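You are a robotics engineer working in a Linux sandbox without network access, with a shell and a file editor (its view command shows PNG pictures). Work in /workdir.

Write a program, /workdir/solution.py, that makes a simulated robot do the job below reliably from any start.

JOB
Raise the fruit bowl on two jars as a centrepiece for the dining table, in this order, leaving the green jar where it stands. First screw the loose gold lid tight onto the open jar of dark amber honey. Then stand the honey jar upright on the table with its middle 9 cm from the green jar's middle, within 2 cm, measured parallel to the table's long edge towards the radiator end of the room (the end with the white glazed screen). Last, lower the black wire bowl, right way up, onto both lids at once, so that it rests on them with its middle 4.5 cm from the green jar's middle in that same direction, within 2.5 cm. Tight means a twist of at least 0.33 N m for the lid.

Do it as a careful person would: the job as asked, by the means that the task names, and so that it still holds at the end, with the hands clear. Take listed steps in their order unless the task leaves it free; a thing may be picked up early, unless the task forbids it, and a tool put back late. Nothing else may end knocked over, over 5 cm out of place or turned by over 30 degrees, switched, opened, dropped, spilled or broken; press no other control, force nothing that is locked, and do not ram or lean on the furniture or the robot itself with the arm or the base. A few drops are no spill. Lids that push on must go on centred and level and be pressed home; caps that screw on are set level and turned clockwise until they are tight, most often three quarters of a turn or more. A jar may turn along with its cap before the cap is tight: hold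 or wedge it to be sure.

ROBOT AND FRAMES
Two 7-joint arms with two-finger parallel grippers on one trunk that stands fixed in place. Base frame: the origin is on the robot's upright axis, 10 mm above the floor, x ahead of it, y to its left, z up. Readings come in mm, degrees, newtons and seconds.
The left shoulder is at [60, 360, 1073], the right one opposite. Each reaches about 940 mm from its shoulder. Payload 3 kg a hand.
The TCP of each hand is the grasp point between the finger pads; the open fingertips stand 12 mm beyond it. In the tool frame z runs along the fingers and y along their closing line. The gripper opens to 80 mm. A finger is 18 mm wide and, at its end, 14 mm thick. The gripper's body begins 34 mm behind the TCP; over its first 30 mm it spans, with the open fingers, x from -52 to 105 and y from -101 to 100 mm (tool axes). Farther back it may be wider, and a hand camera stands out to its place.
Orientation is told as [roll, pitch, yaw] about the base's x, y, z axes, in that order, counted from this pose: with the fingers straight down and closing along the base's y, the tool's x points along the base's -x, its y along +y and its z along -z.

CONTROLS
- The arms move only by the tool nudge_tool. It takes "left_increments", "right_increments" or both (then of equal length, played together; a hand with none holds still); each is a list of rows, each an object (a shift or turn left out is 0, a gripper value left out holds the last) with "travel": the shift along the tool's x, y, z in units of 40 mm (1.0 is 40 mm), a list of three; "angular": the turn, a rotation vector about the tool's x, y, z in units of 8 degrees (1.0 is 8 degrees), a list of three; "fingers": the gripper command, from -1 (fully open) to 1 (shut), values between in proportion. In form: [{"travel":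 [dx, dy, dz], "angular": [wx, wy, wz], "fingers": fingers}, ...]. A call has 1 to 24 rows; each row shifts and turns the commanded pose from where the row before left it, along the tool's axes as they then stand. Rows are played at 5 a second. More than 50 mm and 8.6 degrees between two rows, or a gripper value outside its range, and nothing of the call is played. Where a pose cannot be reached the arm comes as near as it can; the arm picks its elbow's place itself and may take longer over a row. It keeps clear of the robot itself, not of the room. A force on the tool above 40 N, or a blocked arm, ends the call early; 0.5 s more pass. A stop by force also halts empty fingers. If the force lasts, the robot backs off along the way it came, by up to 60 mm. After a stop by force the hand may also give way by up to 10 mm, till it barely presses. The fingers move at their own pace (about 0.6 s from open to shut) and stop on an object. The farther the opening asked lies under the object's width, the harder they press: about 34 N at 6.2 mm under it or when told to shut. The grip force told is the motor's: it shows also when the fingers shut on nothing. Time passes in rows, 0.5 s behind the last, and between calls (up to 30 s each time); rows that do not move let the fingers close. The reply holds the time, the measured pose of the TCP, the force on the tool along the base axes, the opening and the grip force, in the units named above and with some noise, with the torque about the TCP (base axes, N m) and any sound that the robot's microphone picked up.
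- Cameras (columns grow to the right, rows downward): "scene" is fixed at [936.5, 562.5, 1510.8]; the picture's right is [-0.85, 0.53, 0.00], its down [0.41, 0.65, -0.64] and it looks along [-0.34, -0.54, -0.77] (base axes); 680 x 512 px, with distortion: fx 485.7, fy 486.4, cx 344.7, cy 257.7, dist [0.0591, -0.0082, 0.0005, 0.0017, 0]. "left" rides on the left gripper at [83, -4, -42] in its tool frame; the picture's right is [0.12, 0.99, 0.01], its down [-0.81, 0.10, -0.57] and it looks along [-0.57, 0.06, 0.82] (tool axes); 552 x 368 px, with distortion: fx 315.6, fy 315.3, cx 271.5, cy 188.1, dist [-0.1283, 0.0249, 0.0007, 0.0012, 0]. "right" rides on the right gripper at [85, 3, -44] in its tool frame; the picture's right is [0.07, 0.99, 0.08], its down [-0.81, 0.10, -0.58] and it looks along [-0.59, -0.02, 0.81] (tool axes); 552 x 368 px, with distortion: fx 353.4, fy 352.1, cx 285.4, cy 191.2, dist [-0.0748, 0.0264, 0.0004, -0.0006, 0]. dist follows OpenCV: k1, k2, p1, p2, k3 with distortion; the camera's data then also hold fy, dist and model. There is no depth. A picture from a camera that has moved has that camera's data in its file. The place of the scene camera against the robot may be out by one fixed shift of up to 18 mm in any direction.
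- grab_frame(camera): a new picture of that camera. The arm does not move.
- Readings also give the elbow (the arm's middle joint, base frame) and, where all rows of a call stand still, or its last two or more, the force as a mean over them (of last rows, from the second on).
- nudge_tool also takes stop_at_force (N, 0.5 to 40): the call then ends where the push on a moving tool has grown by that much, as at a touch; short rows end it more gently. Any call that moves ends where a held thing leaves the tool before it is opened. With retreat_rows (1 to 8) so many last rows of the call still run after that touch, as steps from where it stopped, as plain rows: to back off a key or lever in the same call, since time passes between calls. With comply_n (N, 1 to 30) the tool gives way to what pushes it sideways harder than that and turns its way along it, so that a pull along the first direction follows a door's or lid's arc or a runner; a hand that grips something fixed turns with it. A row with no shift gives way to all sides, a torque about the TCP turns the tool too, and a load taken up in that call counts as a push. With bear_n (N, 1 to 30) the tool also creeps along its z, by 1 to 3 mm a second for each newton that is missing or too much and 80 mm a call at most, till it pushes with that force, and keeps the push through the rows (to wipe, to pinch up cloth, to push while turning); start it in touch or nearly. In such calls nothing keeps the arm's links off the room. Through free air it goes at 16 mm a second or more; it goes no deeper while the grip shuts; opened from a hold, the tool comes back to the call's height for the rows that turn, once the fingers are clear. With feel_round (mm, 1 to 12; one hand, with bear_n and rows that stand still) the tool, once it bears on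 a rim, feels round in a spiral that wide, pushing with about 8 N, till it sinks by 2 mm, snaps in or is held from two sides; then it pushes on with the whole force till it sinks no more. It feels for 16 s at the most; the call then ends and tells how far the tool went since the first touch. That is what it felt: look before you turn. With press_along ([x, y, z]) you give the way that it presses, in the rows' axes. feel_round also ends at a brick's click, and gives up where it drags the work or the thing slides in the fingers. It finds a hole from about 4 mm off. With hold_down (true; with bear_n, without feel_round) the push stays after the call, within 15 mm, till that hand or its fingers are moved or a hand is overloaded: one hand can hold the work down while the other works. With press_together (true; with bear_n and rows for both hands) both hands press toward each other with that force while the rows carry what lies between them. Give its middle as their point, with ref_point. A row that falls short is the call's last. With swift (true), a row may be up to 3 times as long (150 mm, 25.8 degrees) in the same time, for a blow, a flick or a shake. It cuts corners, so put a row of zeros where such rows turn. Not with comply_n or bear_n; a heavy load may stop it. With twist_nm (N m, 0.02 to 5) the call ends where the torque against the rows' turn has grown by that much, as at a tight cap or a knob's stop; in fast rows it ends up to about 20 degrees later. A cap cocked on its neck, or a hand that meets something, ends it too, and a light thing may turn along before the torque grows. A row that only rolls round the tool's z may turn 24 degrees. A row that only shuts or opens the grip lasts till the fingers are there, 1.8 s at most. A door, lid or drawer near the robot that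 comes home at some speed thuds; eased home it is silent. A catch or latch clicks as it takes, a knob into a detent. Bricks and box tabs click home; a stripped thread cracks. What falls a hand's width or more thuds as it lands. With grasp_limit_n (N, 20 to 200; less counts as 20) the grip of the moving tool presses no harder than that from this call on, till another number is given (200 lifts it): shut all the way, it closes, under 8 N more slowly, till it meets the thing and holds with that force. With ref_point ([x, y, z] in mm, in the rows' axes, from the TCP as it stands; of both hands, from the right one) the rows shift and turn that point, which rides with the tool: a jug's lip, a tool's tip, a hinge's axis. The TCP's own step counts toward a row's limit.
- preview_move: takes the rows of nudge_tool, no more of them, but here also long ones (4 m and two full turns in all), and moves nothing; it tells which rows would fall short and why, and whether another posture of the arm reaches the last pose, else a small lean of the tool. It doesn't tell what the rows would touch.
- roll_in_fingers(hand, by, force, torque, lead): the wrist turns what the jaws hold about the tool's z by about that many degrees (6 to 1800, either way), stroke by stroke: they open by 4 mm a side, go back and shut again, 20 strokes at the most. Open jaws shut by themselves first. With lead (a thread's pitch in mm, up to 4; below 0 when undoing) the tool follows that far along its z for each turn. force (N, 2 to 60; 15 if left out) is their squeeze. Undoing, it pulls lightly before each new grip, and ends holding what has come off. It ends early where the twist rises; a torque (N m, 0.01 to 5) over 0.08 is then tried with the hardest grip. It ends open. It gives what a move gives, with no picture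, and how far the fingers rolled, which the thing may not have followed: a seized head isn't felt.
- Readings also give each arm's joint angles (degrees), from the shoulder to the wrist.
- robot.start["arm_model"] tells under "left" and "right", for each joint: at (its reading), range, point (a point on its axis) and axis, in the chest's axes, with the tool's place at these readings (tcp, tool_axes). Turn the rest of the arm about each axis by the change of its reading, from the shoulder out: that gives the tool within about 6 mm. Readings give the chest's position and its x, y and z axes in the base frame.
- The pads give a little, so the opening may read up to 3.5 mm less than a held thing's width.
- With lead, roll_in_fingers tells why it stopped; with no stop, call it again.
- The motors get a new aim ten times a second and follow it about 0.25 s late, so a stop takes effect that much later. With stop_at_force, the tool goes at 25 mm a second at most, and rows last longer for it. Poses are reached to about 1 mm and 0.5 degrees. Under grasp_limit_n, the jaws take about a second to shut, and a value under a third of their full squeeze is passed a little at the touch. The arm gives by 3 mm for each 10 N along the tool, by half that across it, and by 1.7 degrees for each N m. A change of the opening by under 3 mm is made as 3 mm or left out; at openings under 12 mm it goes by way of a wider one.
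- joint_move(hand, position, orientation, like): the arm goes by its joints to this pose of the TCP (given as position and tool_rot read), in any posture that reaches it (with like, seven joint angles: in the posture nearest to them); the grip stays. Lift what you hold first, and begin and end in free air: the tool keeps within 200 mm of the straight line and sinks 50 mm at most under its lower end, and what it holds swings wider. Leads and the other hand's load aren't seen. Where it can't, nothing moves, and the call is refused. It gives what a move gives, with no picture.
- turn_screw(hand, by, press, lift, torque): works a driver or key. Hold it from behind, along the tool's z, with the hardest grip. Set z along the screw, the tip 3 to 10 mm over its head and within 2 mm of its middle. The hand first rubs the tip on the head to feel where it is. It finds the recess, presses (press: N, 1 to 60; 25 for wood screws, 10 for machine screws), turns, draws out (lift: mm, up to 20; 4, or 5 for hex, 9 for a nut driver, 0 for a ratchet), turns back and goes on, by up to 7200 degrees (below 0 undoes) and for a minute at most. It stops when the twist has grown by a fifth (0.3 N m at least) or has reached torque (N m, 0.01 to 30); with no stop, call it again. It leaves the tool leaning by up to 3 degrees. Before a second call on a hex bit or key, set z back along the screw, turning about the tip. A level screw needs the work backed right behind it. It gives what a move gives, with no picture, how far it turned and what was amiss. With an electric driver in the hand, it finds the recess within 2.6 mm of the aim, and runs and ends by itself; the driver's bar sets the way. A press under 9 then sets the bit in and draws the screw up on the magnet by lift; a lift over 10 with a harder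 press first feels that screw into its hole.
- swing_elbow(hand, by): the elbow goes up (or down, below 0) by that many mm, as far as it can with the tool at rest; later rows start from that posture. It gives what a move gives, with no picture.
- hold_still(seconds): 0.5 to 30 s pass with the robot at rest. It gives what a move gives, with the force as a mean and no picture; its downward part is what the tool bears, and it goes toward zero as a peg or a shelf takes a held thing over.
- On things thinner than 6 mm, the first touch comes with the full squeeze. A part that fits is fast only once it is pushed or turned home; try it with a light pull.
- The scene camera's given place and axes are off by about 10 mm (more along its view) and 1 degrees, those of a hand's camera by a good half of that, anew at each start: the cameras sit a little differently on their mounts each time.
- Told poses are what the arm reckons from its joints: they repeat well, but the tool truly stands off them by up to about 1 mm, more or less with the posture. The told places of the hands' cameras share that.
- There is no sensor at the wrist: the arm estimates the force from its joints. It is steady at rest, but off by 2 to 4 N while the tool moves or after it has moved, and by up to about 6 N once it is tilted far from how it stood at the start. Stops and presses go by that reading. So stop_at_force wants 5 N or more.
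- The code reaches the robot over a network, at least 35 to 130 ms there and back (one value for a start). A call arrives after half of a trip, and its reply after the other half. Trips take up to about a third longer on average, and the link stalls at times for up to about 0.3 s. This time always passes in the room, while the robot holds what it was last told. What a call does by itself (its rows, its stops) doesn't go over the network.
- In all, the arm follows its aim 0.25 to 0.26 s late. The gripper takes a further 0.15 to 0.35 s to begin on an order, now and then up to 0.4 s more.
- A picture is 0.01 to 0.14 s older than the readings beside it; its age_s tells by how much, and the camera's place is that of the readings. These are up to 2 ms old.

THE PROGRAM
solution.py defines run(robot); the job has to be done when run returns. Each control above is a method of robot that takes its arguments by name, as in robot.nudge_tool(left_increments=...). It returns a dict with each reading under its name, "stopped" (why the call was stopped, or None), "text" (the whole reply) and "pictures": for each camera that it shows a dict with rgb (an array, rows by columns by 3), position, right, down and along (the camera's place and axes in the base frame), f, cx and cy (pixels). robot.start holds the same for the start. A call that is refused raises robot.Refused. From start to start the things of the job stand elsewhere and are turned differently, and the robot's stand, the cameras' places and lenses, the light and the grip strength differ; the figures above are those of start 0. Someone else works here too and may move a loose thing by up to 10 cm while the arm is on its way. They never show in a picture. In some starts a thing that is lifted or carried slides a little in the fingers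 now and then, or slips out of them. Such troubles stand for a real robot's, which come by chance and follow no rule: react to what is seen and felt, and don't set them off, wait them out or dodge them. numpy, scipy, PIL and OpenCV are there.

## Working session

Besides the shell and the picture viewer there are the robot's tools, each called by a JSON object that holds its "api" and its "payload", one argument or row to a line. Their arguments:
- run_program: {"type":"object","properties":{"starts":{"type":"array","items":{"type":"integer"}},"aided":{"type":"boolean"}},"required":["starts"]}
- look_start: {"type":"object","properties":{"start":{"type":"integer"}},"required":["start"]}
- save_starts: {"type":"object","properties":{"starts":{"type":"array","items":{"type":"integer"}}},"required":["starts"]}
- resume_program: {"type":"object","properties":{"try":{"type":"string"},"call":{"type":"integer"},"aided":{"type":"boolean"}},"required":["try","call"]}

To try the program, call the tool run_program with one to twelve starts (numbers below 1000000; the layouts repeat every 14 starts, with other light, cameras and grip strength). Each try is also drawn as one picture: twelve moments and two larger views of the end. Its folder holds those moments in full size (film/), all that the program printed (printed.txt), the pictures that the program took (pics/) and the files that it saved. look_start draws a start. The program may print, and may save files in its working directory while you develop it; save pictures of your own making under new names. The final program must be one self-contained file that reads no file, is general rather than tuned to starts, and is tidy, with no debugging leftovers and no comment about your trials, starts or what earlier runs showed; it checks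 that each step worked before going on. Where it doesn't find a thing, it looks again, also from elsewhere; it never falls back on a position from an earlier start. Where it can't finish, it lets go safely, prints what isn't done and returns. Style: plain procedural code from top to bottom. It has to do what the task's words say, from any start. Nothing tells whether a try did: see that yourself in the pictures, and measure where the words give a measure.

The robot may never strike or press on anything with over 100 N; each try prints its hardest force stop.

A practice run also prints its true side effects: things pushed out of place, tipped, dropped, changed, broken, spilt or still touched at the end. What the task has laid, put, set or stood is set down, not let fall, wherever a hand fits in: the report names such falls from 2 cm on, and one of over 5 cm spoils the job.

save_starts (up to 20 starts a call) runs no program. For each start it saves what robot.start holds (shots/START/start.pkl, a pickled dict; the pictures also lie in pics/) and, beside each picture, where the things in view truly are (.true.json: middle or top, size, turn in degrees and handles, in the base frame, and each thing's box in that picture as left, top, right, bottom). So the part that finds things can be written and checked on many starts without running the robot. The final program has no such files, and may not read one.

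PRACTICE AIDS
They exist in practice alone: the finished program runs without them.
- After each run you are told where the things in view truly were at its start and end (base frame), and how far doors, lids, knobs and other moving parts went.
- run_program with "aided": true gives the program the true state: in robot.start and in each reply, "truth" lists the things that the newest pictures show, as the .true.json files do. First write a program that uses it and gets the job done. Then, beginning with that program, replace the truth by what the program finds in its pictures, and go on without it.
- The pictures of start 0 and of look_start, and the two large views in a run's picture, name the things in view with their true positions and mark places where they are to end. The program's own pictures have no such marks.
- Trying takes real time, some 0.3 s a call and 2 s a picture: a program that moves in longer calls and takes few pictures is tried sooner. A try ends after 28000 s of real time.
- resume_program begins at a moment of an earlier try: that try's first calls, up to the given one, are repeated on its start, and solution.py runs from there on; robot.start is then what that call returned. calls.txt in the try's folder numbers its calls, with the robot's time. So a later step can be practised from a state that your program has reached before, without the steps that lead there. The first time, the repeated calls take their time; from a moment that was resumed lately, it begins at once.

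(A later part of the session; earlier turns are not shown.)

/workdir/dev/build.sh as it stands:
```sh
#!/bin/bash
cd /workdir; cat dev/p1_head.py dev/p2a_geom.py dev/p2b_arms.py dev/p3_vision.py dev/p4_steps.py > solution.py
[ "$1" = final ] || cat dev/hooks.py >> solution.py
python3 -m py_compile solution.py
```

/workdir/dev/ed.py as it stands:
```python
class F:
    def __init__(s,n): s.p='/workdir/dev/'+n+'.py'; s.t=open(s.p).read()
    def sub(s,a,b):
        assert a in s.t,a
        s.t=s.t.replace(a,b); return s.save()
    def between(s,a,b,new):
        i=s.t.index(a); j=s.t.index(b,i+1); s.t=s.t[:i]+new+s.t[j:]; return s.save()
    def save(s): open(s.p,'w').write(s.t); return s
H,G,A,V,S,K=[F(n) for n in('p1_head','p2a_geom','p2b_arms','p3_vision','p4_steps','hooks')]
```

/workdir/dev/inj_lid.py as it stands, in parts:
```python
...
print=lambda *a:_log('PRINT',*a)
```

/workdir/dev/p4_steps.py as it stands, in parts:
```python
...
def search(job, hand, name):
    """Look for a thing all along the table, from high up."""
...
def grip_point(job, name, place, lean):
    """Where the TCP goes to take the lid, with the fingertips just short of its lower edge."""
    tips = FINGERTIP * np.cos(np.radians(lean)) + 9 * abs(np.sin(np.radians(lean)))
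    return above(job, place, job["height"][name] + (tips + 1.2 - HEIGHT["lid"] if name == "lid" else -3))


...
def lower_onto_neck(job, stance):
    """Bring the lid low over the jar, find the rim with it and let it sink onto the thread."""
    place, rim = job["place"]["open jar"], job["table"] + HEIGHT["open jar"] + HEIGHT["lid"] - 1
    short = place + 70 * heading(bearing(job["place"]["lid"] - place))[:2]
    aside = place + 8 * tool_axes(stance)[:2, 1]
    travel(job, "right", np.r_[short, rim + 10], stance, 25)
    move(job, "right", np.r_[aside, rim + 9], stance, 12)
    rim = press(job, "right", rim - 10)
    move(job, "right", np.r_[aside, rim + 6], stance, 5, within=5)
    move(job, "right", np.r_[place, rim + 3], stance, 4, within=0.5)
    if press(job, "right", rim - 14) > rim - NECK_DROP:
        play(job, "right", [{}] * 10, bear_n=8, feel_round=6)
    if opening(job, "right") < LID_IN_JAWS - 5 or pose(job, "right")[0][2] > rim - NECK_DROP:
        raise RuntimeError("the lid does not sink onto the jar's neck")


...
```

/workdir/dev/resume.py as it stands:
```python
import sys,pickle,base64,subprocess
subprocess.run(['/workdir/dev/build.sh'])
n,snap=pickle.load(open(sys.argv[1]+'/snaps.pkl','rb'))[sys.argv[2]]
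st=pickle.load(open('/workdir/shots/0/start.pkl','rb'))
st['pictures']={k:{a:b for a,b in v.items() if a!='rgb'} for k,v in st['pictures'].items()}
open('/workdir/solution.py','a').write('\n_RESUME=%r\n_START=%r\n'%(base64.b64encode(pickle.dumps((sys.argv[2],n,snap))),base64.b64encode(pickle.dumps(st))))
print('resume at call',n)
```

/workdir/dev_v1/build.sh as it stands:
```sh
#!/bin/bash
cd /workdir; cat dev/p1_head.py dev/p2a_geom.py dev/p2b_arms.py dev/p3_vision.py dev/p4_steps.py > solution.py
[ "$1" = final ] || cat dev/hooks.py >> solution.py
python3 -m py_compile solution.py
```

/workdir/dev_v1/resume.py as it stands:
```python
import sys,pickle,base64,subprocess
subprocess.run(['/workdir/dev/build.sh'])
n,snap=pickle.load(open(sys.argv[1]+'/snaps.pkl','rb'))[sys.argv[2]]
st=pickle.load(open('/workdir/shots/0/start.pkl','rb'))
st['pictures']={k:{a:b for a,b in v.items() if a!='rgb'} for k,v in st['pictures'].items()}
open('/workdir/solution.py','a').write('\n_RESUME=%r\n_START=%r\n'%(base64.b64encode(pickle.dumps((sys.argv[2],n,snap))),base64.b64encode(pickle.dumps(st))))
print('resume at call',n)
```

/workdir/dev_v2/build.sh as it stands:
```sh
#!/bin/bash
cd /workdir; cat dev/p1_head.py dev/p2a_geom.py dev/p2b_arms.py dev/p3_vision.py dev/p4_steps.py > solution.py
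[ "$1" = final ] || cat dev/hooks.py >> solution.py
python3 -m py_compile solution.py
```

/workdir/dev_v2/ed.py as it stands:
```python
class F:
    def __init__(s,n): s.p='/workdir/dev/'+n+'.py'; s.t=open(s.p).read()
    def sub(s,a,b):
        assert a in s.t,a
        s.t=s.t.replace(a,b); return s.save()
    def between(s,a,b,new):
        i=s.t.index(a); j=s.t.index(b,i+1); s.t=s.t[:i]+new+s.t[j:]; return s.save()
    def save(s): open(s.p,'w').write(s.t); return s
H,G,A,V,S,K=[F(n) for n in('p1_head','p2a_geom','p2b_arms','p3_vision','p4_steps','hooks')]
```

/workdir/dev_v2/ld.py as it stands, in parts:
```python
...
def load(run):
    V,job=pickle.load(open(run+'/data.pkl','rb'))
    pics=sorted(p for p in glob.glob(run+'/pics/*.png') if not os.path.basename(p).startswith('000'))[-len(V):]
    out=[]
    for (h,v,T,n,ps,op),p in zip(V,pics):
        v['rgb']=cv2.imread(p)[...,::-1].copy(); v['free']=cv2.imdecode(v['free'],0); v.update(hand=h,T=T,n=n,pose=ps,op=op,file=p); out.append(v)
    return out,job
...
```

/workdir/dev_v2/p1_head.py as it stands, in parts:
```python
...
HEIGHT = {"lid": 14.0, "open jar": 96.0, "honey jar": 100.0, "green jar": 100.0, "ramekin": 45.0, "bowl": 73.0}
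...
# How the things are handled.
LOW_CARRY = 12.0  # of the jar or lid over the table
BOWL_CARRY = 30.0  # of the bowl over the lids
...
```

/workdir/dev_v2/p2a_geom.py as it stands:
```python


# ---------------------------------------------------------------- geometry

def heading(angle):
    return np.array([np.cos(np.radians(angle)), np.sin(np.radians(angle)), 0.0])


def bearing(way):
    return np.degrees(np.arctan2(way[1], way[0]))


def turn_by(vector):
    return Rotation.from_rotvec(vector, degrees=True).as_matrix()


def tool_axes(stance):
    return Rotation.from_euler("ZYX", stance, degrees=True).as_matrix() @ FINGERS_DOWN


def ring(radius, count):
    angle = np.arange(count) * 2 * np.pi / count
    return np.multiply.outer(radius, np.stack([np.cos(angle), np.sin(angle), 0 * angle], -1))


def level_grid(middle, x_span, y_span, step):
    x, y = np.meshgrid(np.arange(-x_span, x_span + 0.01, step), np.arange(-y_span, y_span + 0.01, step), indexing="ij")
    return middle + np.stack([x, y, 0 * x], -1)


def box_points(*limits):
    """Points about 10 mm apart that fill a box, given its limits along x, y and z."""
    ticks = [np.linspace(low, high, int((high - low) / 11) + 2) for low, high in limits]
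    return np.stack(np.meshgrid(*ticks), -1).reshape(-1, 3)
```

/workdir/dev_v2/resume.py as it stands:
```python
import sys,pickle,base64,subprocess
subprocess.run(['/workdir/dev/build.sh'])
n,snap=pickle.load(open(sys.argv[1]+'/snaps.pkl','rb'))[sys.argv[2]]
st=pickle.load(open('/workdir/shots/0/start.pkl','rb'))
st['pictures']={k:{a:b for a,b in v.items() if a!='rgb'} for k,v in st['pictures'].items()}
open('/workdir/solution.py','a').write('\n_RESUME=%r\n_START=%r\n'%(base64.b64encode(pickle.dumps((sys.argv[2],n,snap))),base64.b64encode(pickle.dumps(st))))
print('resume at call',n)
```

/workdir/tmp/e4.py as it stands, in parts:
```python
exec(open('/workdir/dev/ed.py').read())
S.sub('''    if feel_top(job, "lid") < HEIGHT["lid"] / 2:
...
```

{"api": "run_program", "payload": {
  "starts": [58,59,60,62],
  "aided": true
}}

```text
start 58: the program ran to its end; ended at 461 s after 319 calls; force stops 0; side effects: none; picture: runs/032_start58/film.png
truly, at the start (base frame, mm): honey jar middle [657.0, -68.0, 783.0], turned -71.0 degrees; dining table top [702.0, 76.0, 735.0], turned -173.0 degrees; wire fruit bowl middle [753.0, 218.0, 772.0], turned -85.0 degrees; ramekin middle [799.0, -414.0, 758.0], turned 174.0 degrees; lid middle [743.0, -191.0, 742.0], turned -173.0 degrees
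truly, at the end (base frame, mm): honey jar middle [660.0, -70.0, 783.0], turned -115.0 degrees; dining table top [702.0, 76.0, 735.0], turned -173.0 degrees; wire fruit bowl middle [753.0, 218.0, 772.0], turned -85.0 degrees; lid middle [660.0, -70.0, 828.0], turned -130.0 degrees; jar of pesto middle [819.0, -147.0, 785.0], turned -173.0 degrees; ramekin middle [799.0, -414.0, 758.0], turned 174.0 degrees; table runner middle [1025.0, 113.0, 735.0], its own corners [[1102.0, 878.0, 706.0], [780.0, 837.0, 703.0], [943.0, -641.0, 709.0], [1267.0, -609.0, 713.0]], 100% lying open

start 59: the program ran to its end; ended at 445 s after 313 calls; force stops 0; side effects: honey jar/cap on the floor; picture: runs/032_start59/film.png
truly, at the start (base frame, mm): honey jar middle [534.0, -283.0, 776.0], turned 5.0 degrees; dining table top [653.0, -53.0, 728.0], turned 178.0 degrees; wire fruit bowl middle [770.0, 172.0, 765.0], turned 2.0 degrees; jar of pesto middle [687.0, -133.0, 778.0], turned 178.0 degrees; lid middle [653.0, -324.0, 735.0], turned 178.0 degrees
truly, at the end (base frame, mm): honey jar middle [534.0, -283.0, 776.0], turned 5.0 degrees; dining table top [653.0, -53.0, 728.0], turned 178.0 degrees; wire fruit bowl middle [770.0, 172.0, 765.0], turned 2.0 degrees; jar of pesto middle [687.0, -133.0, 778.0], turned 178.0 degrees

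start 60: the program ran to its end; ended at 428 s after 303 calls; force stops 0; side effects: honey jar/cap on the floor; picture: runs/032_start60/film.png
truly, at the start (base frame, mm): honey jar middle [570.0, 21.0, 786.0], turned -108.0 degrees; dining table top [676.0, 60.0, 738.0], turned 180.0 degrees; wire fruit bowl middle [710.0, 298.0, 774.0], turned -83.0 degrees; lid middle [686.0, -210.0, 745.0], turned 180.0 degrees; jar of pesto middle [724.0, 27.0, 788.0], turned 180.0 degrees; ramekin middle [676.0, -440.0, 760.0], turned 130.0 degrees
truly, at the end (base frame, mm): honey jar middle [570.0, 21.0, 786.0], turned -108.0 degrees; dining table top [676.0, 60.0, 738.0], turned 180.0 degrees; wire fruit bowl middle [710.0, 298.0, 774.0], turned -83.0 degrees; jar of pesto middle [724.0, 27.0, 788.0], turned 180.0 degrees

start 62: the program ran to its end; ended at 430 s after 293 calls; force stops 0; side effects: none; picture: runs/032_start62/film.png
truly, at the start (base frame, mm): honey jar middle [594.0, -171.0, 776.0], turned 81.0 degrees; dining table top [678.0, 87.0, 728.0], turned -178.0 degrees; wire fruit bowl middle [677.0, 404.0, 765.0], turned -174.0 degrees; ramekin middle [701.0, -389.0, 751.0], turned 137.0 degrees; lid middle [700.0, -182.0, 735.0], turned -178.0 degrees; jar of pesto middle [686.0, 39.0, 778.0], turned -178.0 degrees
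truly, at the end (base frame, mm): honey jar middle [594.0, -171.0, 776.0], turned 81.0 degrees; dining table top [678.0, 87.0, 728.0], turned -178.0 degrees; wire fruit bowl middle [677.0, 404.0, 765.0], turned -174.0 degrees; lid middle [667.0, -204.0, 735.0], turned 174.0 degrees; ramekin middle [701.0, -389.0, 751.0], turned 137.0 degrees; jar of pesto middle [686.0, 39.0, 778.0], turned -178.0 degrees; spotted candle middle [1058.0, -237.0, 873.0], turned -178.0 degrees; amber candlestick middle [1058.0, -237.0, 758.0], turned -178.0 degrees
```

```bash
cd /workdir && for r in runs/032_*; do echo == $r; grep "INJECT\|PRINT\|loose\|neck\|lidtop" $r/log.txt | cut -c1-140 | grep -v "held thing left" | uniq -f2; done
```

```text
== runs/032_start58
[87 137s] INJECT 2 7 [663.6 -82.9 853.5] lid[ 706 -176  742]t180y-133 hone[657 -68 783]t0y-71 0.0
[128 193s] INJECT 2 3 [656.9 -68.8 849.6] lid[658 -69 838]t180y-133 hone[657 -68 783]t0y-71 57.6
[172 257s] INJECT 2 6 [658.3 -85.8 853.6] lid[ 683 -156  742]t0y158 hone[657 -68 783]t0y-71 0.0
[211 309s] INJECT 1 3 [657.5 -69.  847.7] lid[657 -68 831]t0y160 hone[657 -68 783]t0y-71 57.6
[259 376s] neck None [656.7 -67.8 840.7]
[267 388s] INJECT 1 2 [657.  -68.1 876.6] lid[658 -69 830]t0y126 hone[658 -69 783]t0y-79 0.0
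[288 414s] lidtop 837.2 lid[658 -69 830]t0y126 hone[658 -69 783]t0y-79
[319 461s] lidtop 834.9 lid[660 -70 828]t0y-130 hone[660 -70 783]t0y-115
[319 461s] PRINT Not done: screwing the lid tight; standing the honey jar by the green jar; resting the bowl on both lids.
== runs/032_start59
[94 139s] INJECT 1 3 [ 533.6 -283.2  839.3] lid[ 529 -280  827]t19y-176 hone[ 534 -283  776]t0y5 58.0
[141 210s] INJECT 0 2 [ 529.3 -290.7  841.1] lid[ 531 -291  831]t0y-178 hone[ 534 -283  776]t0y5 0.0
[182 264s] PRINT seat_lid: the lid is nowhere to be seen
[313 445s] PRINT Not done: screwing the lid tight; standing the honey jar by the green jar; resting the bowl on both lids.
== runs/032_start60
[89 135s] INJECT 5 6 [566.5  13.2 856. ] lid[602 -40 851]t1y180 hone[570  21 786]t0y-108 0.0
[130 189s] PRINT seat_lid: the lid is nowhere to be seen
[303 428s] PRINT Not done: screwing the lid tight; standing the honey jar by the green jar; resting the bowl on both lids.
== runs/032_start62
[88 131s] INJECT 5 6 [ 593.4 -179.   846.4] lid[ 657 -251  735]t180y-129 hone[ 594 -171  776]t0y81 0.0
[125 182s] INJECT 0 2 [ 590.3 -178.5  840.9] lid[ 595 -180  831]t180y-130 hone[ 594 -171  776]t0y81 58.3
[172 252s] INJECT 1 2 [ 589.9 -179.   840. ] lid[ 592 -180  831]t180y-130 hone[ 594 -171  776]t0y81 58.3
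[216 319s] INJECT 4 6 [ 591.3 -179.   846.1] lid[ 603 -183  831]t180y-135 hone[ 594 -171  776]t0y81 56.7
[258 382s] INJECT 4 6 [ 589.2 -178.3  846.1] lid[ 667 -204  735]t180y174 hone[ 594 -171  776]t0y81 0.0
[285 420s] PRINT seat_lid: the lid is no longer where it was
[293 430s] PRINT Not done: screwing the lid tight; standing the honey jar by the green jar; resting the bowl on both lids.
```

```bash
cd /workdir && python3 - <<'EOF'
exec(open('/workdir/dev/ed.py').read())
S.sub('np.r_[aside, rim + 9], stance, 12)','np.r_[aside, rim + 9], stance, 20)')
EOF
dev/build.sh; rm -rf dev_v2; cp -r dev dev_v2
```

```text
(no output)
```

{"api": "run_program", "payload": {
  "starts": [53,61,63,64,65,66,67,68,69,70,71,72],
  "aided": true
}}

```text
start 53: the program ran to its end; ended at 535 s after 361 calls; force stops 0; side effects: none; picture: runs/033_start53/film.png
truly, at the start (base frame, mm): honey jar middle [640.0, -131.0, 774.0], turned -173.0 degrees; dining table top [694.0, 92.0, 726.0], turned -175.0 degrees; wire fruit bowl middle [764.0, 239.0, 762.0], turned 179.0 degrees; lid middle [728.0, -176.0, 733.0], turned -175.0 degrees
truly, at the end (base frame, mm): honey jar middle [813.0, -91.0, 774.0], turned 137.0 degrees; dining table top [694.0, 92.0, 726.0], turned -175.0 degrees; wire fruit bowl middle [808.0, -49.0, 862.0], turned 170.0 degrees
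The lid is tight: it took a twist of about 0.9 N m.
The honey jar stands 1 mm from its place.
The bowl rests on both lids, 2 mm from its place.
The centrepiece stands.

start 61: the program ran to its end; ended at 531 s after 347 calls; force stops 0; side effects: none; picture: runs/033_start61/film.png
truly, at the start (base frame, mm): honey jar middle [669.0, -111.0, 780.0], turned -104.0 degrees; dining table top [696.0, 28.0, 732.0], turned -176.0 degrees; wire fruit bowl middle [777.0, 388.0, 770.0], turned -86.0 degrees; lid middle [723.0, -241.0, 739.0], turned -176.0 degrees; jar of pesto middle [758.0, -86.0, 782.0], turned -176.0 degrees
truly, at the end (base frame, mm): honey jar middle [764.0, -177.0, 780.0], turned -148.0 degrees; dining table top [696.0, 28.0, 732.0], turned -176.0 degrees; wire fruit bowl middle [758.0, -133.0, 869.0], turned -75.0 degrees
The lid is tight: it took a twist of about 1.1 N m.
The honey jar stands 1 mm from its place.
The bowl rests on both lids, 2 mm from its place.
The centrepiece stands.

start 63: the program ran to its end; ended at 651 s after 437 calls; force stops 0; side effects: none; picture: runs/033_start63/film.png
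truly, at the start (base frame, mm): honey jar middle [559.0, 29.0, 791.0], turned 86.0 degrees; dining table top [655.0, 109.0, 743.0], turned -173.0 degrees; wire fruit bowl middle [636.0, 419.0, 780.0], turned 95.0 degrees; lid middle [697.0, -158.0, 750.0], turned -173.0 degrees; jar of pesto middle [665.0, -7.0, 793.0], turned -173.0 degrees; ramekin middle [767.0, -383.0, 766.0], turned -175.0 degrees; spotted candle middle [951.0, 421.0, 888.0], turned -173.0 degrees
truly, at the end (base frame, mm): honey jar middle [676.0, -96.0, 791.0], turned 40.0 degrees; dining table top [655.0, 109.0, 743.0], turned -173.0 degrees; wire fruit bowl middle [669.0, -54.0, 880.0], turned 105.0 degrees; ramekin middle [767.0, -383.0, 766.0], turned -175.0 degrees
The lid is tight: it took a twist of about 0.8 N m.
stand_honey_jar: stopped in row 6 (right hand): the held thing left the tool; the commanded pose is now the measured one
The honey jar stands 1 mm from its place.
The bowl rests on both lids, 2 mm from its place.
The centrepiece stands.

start 64: the program ran to its end; ended at 482 s after 325 calls; force stops 0; side effects: none; picture: runs/033_start64/film.png
truly, at the start (base frame, mm): honey jar middle [669.0, -84.0, 775.0], turned -2.0 degrees; dining table top [686.0, 19.0, 727.0], turned 177.0 degrees; wire fruit bowl middle [714.0, 281.0, 764.0], turned 177.0 degrees; lid middle [682.0, -251.0, 734.0], turned 177.0 degrees; ramekin middle [689.0, -557.0, 750.0], turned 125.0 degrees; jar of pesto middle [794.0, -94.0, 777.0], turned 177.0 degrees
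truly, at the end (base frame, mm): honey jar middle [790.0, -183.0, 775.0], turned -47.0 degrees; dining table top [686.0, 19.0, 727.0], turned 177.0 degrees; wire fruit bowl middle [790.0, -142.0, 864.0], turned 175.0 degrees; ramekin middle [689.0, -557.0, 750.0], turned 125.0 degrees
The lid is tight: it took a twist of about 0.8 N m.
The honey jar stands 0 mm from its place.
The bowl rests on both lids, 2 mm from its place.
The centrepiece stands.

start 65: the program ran to its end; ended at 530 s after 337 calls; force stops 0; side effects: none; picture: runs/033_start65/film.png
truly, at the start (base frame, mm): honey jar middle [683.0, -62.0, 788.0], turned -84.0 degrees; dining table top [720.0, 88.0, 740.0], turned -176.0 degrees; wire fruit bowl middle [783.0, 466.0, 776.0], turned -165.0 degrees; jar of pesto middle [756.0, 131.0, 790.0], turned -176.0 degrees; lid middle [748.0, -180.0, 747.0], turned -176.0 degrees; spotted candle middle [1031.0, 384.0, 884.0], turned -176.0 degrees
truly, at the end (base frame, mm): honey jar middle [763.0, 41.0, 788.0], turned -130.0 degrees; dining table top [720.0, 88.0, 740.0], turned -176.0 degrees; wire fruit bowl middle [758.0, 85.0, 876.0], turned -166.0 degrees; ramekin middle [732.0, -441.0, 762.0], turned -173.0 degrees
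The lid is tight: it took a twist of about 1.2 N m.
The honey jar stands 1 mm from its place.
The bowl rests on both lids, 1 mm from its place.
The centrepiece stands.

start 66: the program ran to its end; ended at 514 s after 346 calls; force stops 0; side effects: none; picture: runs/033_start66/film.png
truly, at the start (base frame, mm): honey jar middle [642.0, -59.0, 774.0], turned -156.0 degrees; dining table top [657.0, 94.0, 726.0], turned -173.0 degrees; wire fruit bowl middle [729.0, 480.0, 764.0], turned -78.0 degrees; lid middle [698.0, -173.0, 733.0], turned -173.0 degrees; jar of pesto middle [740.0, -62.0, 776.0], turned -173.0 degrees; ramekin middle [783.0, -382.0, 749.0], turned -179.0 degrees; spotted candle middle [954.0, 405.0, 871.0], turned -173.0 degrees
truly, at the end (base frame, mm): honey jar middle [750.0, -151.0, 774.0], turned 159.0 degrees; dining table top [657.0, 94.0, 726.0], turned -173.0 degrees; wire fruit bowl middle [746.0, -108.0, 863.0], turned -75.0 degrees
The lid is tight: it took a twist of about 0.9 N m.
The honey jar stands 1 mm from its place.
The bowl rests on both lids, 3 mm from its place.
The centrepiece stands.

start 67: the program ran to its end; ended at 483 s after 317 calls; force stops 0; side effects: none; picture: runs/033_start67/film.png
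truly, at the start (base frame, mm): honey jar middle [640.0, -131.0, 774.0], turned -173.0 degrees; dining table top [694.0, 92.0, 726.0], turned -175.0 degrees; wire fruit bowl middle [764.0, 239.0, 762.0], turned 179.0 degrees; jar of pesto middle [806.0, -3.0, 776.0], turned -175.0 degrees; lid middle [728.0, -176.0, 733.0], turned -175.0 degrees
truly, at the end (base frame, mm): honey jar middle [814.0, -92.0, 774.0], turned 138.0 degrees; dining table top [694.0, 92.0, 726.0], turned -175.0 degrees; wire fruit bowl middle [810.0, -48.0, 862.0], turned 170.0 degrees
The lid is tight: it took a twist of about 0.9 N m.
The honey jar stands 1 mm from its place.
The bowl rests on both lids, 3 mm from its place.
The centrepiece stands.

start 68: the program ran to its end; ended at 456 s after 296 calls; force stops 0; side effects: none; picture: runs/033_start68/film.png
truly, at the start (base frame, mm): honey jar middle [571.0, -208.0, 775.0], turned 65.0 degrees; dining table top [689.0, 22.0, 727.0], turned 177.0 degrees; wire fruit bowl middle [662.0, 199.0, 763.0], turned 87.0 degrees; lid middle [685.0, -249.0, 734.0], turned 177.0 degrees; ramekin middle [644.0, -499.0, 749.0], turned -170.0 degrees; jar of pesto middle [789.0, -19.0, 777.0], turned 177.0 degrees
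truly, at the end (base frame, mm): honey jar middle [786.0, -110.0, 775.0], turned 18.0 degrees; dining table top [689.0, 22.0, 727.0], turned 177.0 degrees; wire fruit bowl middle [785.0, -67.0, 863.0], turned 75.0 degrees; ramekin middle [644.0, -499.0, 749.0], turned -170.0 degrees
The lid is tight: it took a twist of about 0.8 N m.
The honey jar stands 2 mm from its place.
The bowl rests on both lids, 3 mm from its place.
The centrepiece stands.

start 69: the program ran to its end; ended at 486 s after 325 calls; force stops 0; side effects: none; picture: runs/033_start69/film.png
truly, at the start (base frame, mm): honey jar middle [654.0, -65.0, 782.0], turned -96.0 degrees; dining table top [693.0, 36.0, 734.0], turned -179.0 degrees; wire fruit bowl middle [747.0, 422.0, 771.0], turned 140.0 degrees; lid middle [710.0, -234.0, 741.0], turned -179.0 degrees; ramekin middle [686.0, -454.0, 757.0], turned 146.0 degrees; jar of pesto middle [750.0, 110.0, 784.0], turned -179.0 degrees
truly, at the end (base frame, mm): honey jar middle [752.0, 21.0, 782.0], turned -142.0 degrees; wire fruit bowl middle [750.0, 63.0, 871.0], turned 135.0 degrees; ramekin middle [686.0, -454.0, 757.0], turned 146.0 degrees
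The lid is tight: it took a twist of about 0.9 N m.
The honey jar stands 1 mm from its place.
The bowl rests on both lids, 2 mm from its place.
The centrepiece stands.

start 70: the program ran to its end; ended at 482 s after 334 calls; force stops 0; side effects: none; picture: runs/033_start70/film.png
truly, at the start (base frame, mm): honey jar middle [660.0, -70.0, 773.0], turned 165.0 degrees; dining table top [665.0, 36.0, 725.0], turned -175.0 degrees; wire fruit bowl middle [660.0, 212.0, 762.0], turned -73.0 degrees; lid middle [698.0, -232.0, 732.0], turned -175.0 degrees; ramekin middle [777.0, -519.0, 748.0], turned -140.0 degrees; jar of pesto middle [728.0, 28.0, 775.0], turned -175.0 degrees
truly, at the end (base frame, mm): honey jar middle [737.0, -61.0, 773.0], turned 117.0 degrees; dining table top [665.0, 36.0, 725.0], turned -175.0 degrees; wire fruit bowl middle [731.0, -18.0, 862.0], turned -75.0 degrees; ramekin middle [777.0, -519.0, 748.0], turned -140.0 degrees
The lid is tight: it took a twist of about 0.8 N m.
The honey jar stands 1 mm from its place.
The bowl rests on both lids, 1 mm from its place.
The centrepiece stands.

start 71: the program ran to its end; ended at 510 s after 338 calls; force stops 0; side effects: none; picture: runs/033_start71/film.png
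truly, at the start (base frame, mm): honey jar middle [627.0, -80.0, 782.0], turned -3.0 degrees; dining table top [708.0, 71.0, 734.0], turned -173.0 degrees; wire fruit bowl middle [651.0, 412.0, 770.0], turned -172.0 degrees; jar of pesto middle [793.0, -35.0, 784.0], turned -173.0 degrees
truly, at the end (base frame, mm): honey jar middle [803.0, -124.0, 782.0], turned -48.0 degrees; dining table top [708.0, 71.0, 734.0], turned -173.0 degrees; wire fruit bowl middle [795.0, -81.0, 870.0], turned -161.0 degrees; ramekin middle [733.0, -464.0, 756.0], turned 169.0 degrees
The lid is tight: it took a twist of about 0.8 N m.
The honey jar stands 1 mm from its place.
The bowl rests on both lids, 2 mm from its place.
The centrepiece stands.

start 72: the program ran to its end; ended at 489 s after 329 calls; force stops 0; side effects: none; picture: runs/033_start72/film.png
truly, at the start (base frame, mm): honey jar middle [657.0, -69.0, 783.0], turned -71.0 degrees; dining table top [702.0, 76.0, 735.0], turned -173.0 degrees; wire fruit bowl middle [753.0, 217.0, 772.0], turned -85.0 degrees; lid middle [743.0, -192.0, 742.0], turned -173.0 degrees; ramekin middle [799.0, -415.0, 758.0], turned 174.0 degrees
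truly, at the end (base frame, mm): honey jar middle [829.0, -237.0, 783.0], turned -118.0 degrees; dining table top [702.0, 76.0, 735.0], turned -173.0 degrees; wire fruit bowl middle [825.0, -193.0, 872.0], turned -76.0 degrees
The lid is tight: it took a twist of about 1.0 N m.
The honey jar stands 1 mm from its place.
The bowl rests on both lids, 0 mm from its place.
The centrepiece stands.
```

```bash
cd /workdir && cat > tmp/chk.py <<'EOF'
import re,glob,sys,numpy as np,collections
for a in sys.argv[1:]:
  for run in sorted(glob.glob(a)):
    L=open(run+'/log.txt').read()
    y0=int(re.search(r'mv \S+ lid\[[^\]]*\]t\d+y(-?\d+)',L)[1])-int(re.search(r'mouth.*y(-?\d+)',L)[1])
    m=re.findall(r'stood lid\[[^\]]*\]t\d+y(-?\d+) hone\[[^\]]*\]t\d+y(-?\d+)',L)
    rel=(y0-int(m[-1][0])+int(m[-1][1]))%360 if m else None
    tops=[float(x) for x in re.findall(r'lidtop (\S+)',L)]
    msgs=collections.Counter(re.sub(r'\d+','',x)[:62] for x in re.findall(r'>> \S+ \[.(.*)',L) if 'changed by as much' not in x)
    print(run[5:],'F',re.findall(r'take lid.* (\S+)\n',L)[0],'turn',rel,'dz',np.round(-np.diff(tops),1),'st',re.findall(r'stroke (\S+)',L),'tilt jar',max(map(int,re.findall(r'hone\[[^\]]*\]t(\d+)',L))),'bowl',max(map(int,re.findall(r'wire\[[^\]]*\]t(\d+)',L)),default=-1),'other',len(re.findall(r'mv \S+ (jar |rame)',L)),dict(msgs))
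EOF
python3 tmp/chk.py 'runs/033_*'; cat > tmp/lay.py <<'EOF'
import glob,pickle,numpy as np
np.set_printoptions(precision=0,suppress=True,linewidth=200)
rows={}
for run in sorted(glob.glob('runs/02[67]_*')+glob.glob('runs/033_*')):
    V,job=pickle.load(open(run+'/data.pkl','rb')); s=int(run.split('start')[1])%14; T=V[16][2]
    t=T['dining table']; a=np.radians(t['yaw']-180); R=np.array([[np.cos(a),np.sin(a)],[-np.sin(a),np.cos(a)]]); o=np.array(t['top'][:2])
    rows[s]=np.r_[t['top'],(t['yaw'])%360-180,np.concatenate([R@(np.array(T[n]['centre'][:2])-o) for n in('honey jar','lid','jar of pesto','wire fruit bowl','ramekin')]),(R@(job['edge']-o))[0]]
A=np.array([rows[k] for k in sorted(rows)]); print(A); print(A.min(0)); print(A.max(0))
EOF
python3 tmp/lay.py
```

```text
033_start53 F 24.9 turn 264 dz [2.2] st ['0.66', '0.93'] tilt jar 1 bowl 1 other 0 {}
033_start61 F 37.6 turn 271 dz [2.5] st ['1.14'] tilt jar 1 bowl 3 other 0 {}
033_start63 F 23.1 turn 270 dz [2.2] st ['0.57', '0.80'] tilt jar 27 bowl 1 other 0 {'stopped in row  (right hand): the held thing left the tool; th': 1}
033_start64 F 35.4 turn 270 dz [2.5] st ['0.78'] tilt jar 1 bowl 1 other 0 {}
033_start65 F 43.9 turn 270 dz [2.5] st ['1.16'] tilt jar 0 bowl 1 other 0 {}
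033_start66 F 22.5 turn 269 dz [2.3] st ['0.88'] tilt jar 0 bowl 2 other 0 {}
033_start67 F 40.9 turn 270 dz [2.4] st ['0.91'] tilt jar 1 bowl 1 other 0 {"the right tool went since the first touch: [-., -., -.]', 'sto": 1}
033_start68 F 41.9 turn 270 dz [2.3] st ['0.83'] tilt jar 0 bowl 0 other 0 {}
033_start69 F 38.3 turn 273 dz [2.3] st ['0.87'] tilt jar 0 bowl 2 other 0 {}
033_start70 F 24.2 turn 270 dz [2.3] st ['0.80'] tilt jar 1 bowl 1 other 0 {}
033_start71 F 29.5 turn 270 dz [2.8] st ['0.83'] tilt jar 1 bowl 3 other 0 {}
033_start72 F 38.7 turn 270 dz [2.4] st ['1.01'] tilt jar 1 bowl 4 other 0 {}
[[ 665.   36.  725.    5.  -14. -105.   10. -270.   62.  -13.   10.  176.   63. -563. -146.]
 [ 708.   71.  734.    7.  -99. -140.    8. -270.   71. -116.  -15.  345.  -40. -534. -152.]
 [ 702.   76.  735.    7.  -62. -138.    8. -271.   89. -237.   68.  134.   36. -499. -148.]
 [ 653.  -53.  728.   -2. -111. -234.    9. -271.   37.  -79.  109.  229.   -0. -571. -145.]
 [ 676.   60.  738.    0. -106.  -39.   10. -270.   48.  -33.   34.  238.    0. -500. -146.]
 [ 696.   28.  732.    4.  -37. -137.    8. -270.   54. -118.  106.  353.   57. -568. -148.]
 [ 678.   87.  728.    2.  -93. -255.   13. -270.    7.  -49.   10.  317.    6. -477. -147.]
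 [ 655.  109.  743.    7. -105.  -68.    9. -270.   -4. -116.   19.  310.   51. -502. -145.]
 [ 686.   19.  727.   -3.  -12. -104.   10. -270.  114. -107.   14.  263.   33. -575. -147.]
 [ 720.   88.  740.    4.  -47. -147.    9. -269.   39.   40.   89.  373.  -25. -529. -148.]
 [ 657.   94.  726.    7.  -34. -150.    8. -270.   63. -165.  119.  374.   67. -488. -145.]
 [ 694.   92.  726.    5.  -73. -217.   11. -270.  103. -104.   83.  140.   76. -529. -147.]
 [ 689.   22.  727.   -3. -106. -236.   10. -271.  102.  -36.  -36.  175.  -18. -523. -148.]
 [ 693.   36.  734.    1.  -41. -100.   12. -270.   58.   73.   61.  385.  -16. -490. -146.]]
[ 653.  -53.  725.   -3. -111. -255.    8. -271.   -4. -237.  -36.  134.  -40. -575. -152.]
[ 720.  109.  743.    7.  -12.  -39.   13. -269.  114.   73.  119.  385.   76. -477. -145.]
```

```bash
cd /workdir && grep -B9 -A9 ">> .*held thing left" runs/033_start63/log.txt | grep -v "spot " | cut -c1-170; sed -n '/STEP seat_lid/,/STEP stand/p' runs/033_start53/log.txt | grep "lid\[\|hone\[" | cut -c1-200 | head -30
```

```text
[325 466s] take honey jar [ 604.8 -110.8  841.2] (120, 0, 0) 58.7 22.8
[326 467s]   mv nudge_tool hone[ 605 -111  803]t1y40
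[326 467s]   mv nudge_tool lid[ 605 -111  848]t1y-129
[327 469s]   mv nudge_tool hone[ 641 -100  798]t27y41
[327 469s]   mv nudge_tool lid[658 -90 838]t27y-128
[327 469s]   >> nudge_tool ['stopped in row 6 (right hand): the held thing left the tool; the commanded pose is now the measured one']
[327 469s] PRINT stand_honey_jar: stopped in row 6 (right hand): the held thing left the tool; the commanded pose is now the measured one
[329 473s]   mv nudge_tool hone[ 620 -111  791]t0y40
[329 473s]   mv nudge_tool lid[ 620 -111  836]t0y-130
[353 506s] take honey jar [ 620.5 -112.1  841.2] (120, 0, 0) 58.7 23.1
[70 112s] mouth [ 640.  -129.3] hone[ 640 -131  774]t0y-173
[82 128s]   mv nudge_tool lid[ 728 -176  851]t0y-175
[83 129s]   mv nudge_tool lid[ 702 -163  852]t0y-170
[84 130s]   mv nudge_tool lid[ 703 -163  839]t0y-169
[85 131s]   mv nudge_tool lid[ 632 -135  838]t1y-169
[86 132s]   mv nudge_tool lid[ 633 -135  829]t0y-169
[89 136s]   mv nudge_tool lid[ 633 -134  835]t0y-170
[90 137s]   mv nudge_tool lid[ 640 -130  832]t0y-169
[91 138s]   mv nudge_tool lid[ 640 -131  821]t0y-169
[110 164s] lidtop 828.6 lid[ 640 -130  821]t0y151 hone[ 640 -130  774]t0y-173
[118 179s]   mv nudge_tool hone[ 640 -128  774]t0y-179
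[118 179s]   mv nudge_tool lid[ 640 -128  819]t0y7
[119 182s]   mv nudge_tool hone[ 642 -130  774]t0y144
[119 182s]   mv nudge_tool lid[ 642 -130  818]t0y-105
[138 209s] lidtop 826.4 lid[ 642 -130  818]t0y-105 hone[ 642 -130  774]t0y144
[230 326s] stroke 0.66 [172. -35.   0.] [-0.1, -0.07, 0.31, 0.14, 0.33, 0.26, 0.3, 0.35, 0.44, 0.42, 0.48, 0.47, 0.44, 0.4, 0.31, 0.56, 0.38, 0.18, 0.17, 0.38, 0.16] lid[ 643 -128  818]t0y-127 hone[ 6
[260 358s]   mv hold_still lid[ 645 -129  818]t0y-132
[273 372s]   mv nudge_tool hone[ 645 -127  774]t0y135
[274 373s] stroke 0.93 [172. -35.   0.] [-0.23, 0.47, 0.3, 0.38, 0.35, 0.3, 0.2, 0.38, 0.41, 0.34, 0.41, 0.52, 0.7] lid[ 645 -128  818]t0y-131 hone[ 645 -128  774]t0y135
```

```bash
cd /workdir && python3 - <<'EOF'
exec(open('/workdir/dev/ed.py').read())
S.sub('''job["height"][name] + (tips + 1.2 - HEIGHT["lid"] if name == "lid" else -3))''','''job["height"][name] - HEIGHT["lid"] + tips + 1.2)''')
H.sub('LOW_CARRY = 12.0  # of the jar or lid over the table','LOW_CARRY = 17.0  # over the table: a jar that slips lands gently, yet clear of the closing fingers')
EOF
python3 dev/resume.py runs/033_start63 stand_honey_jar
```

```text
resume at call 307
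```

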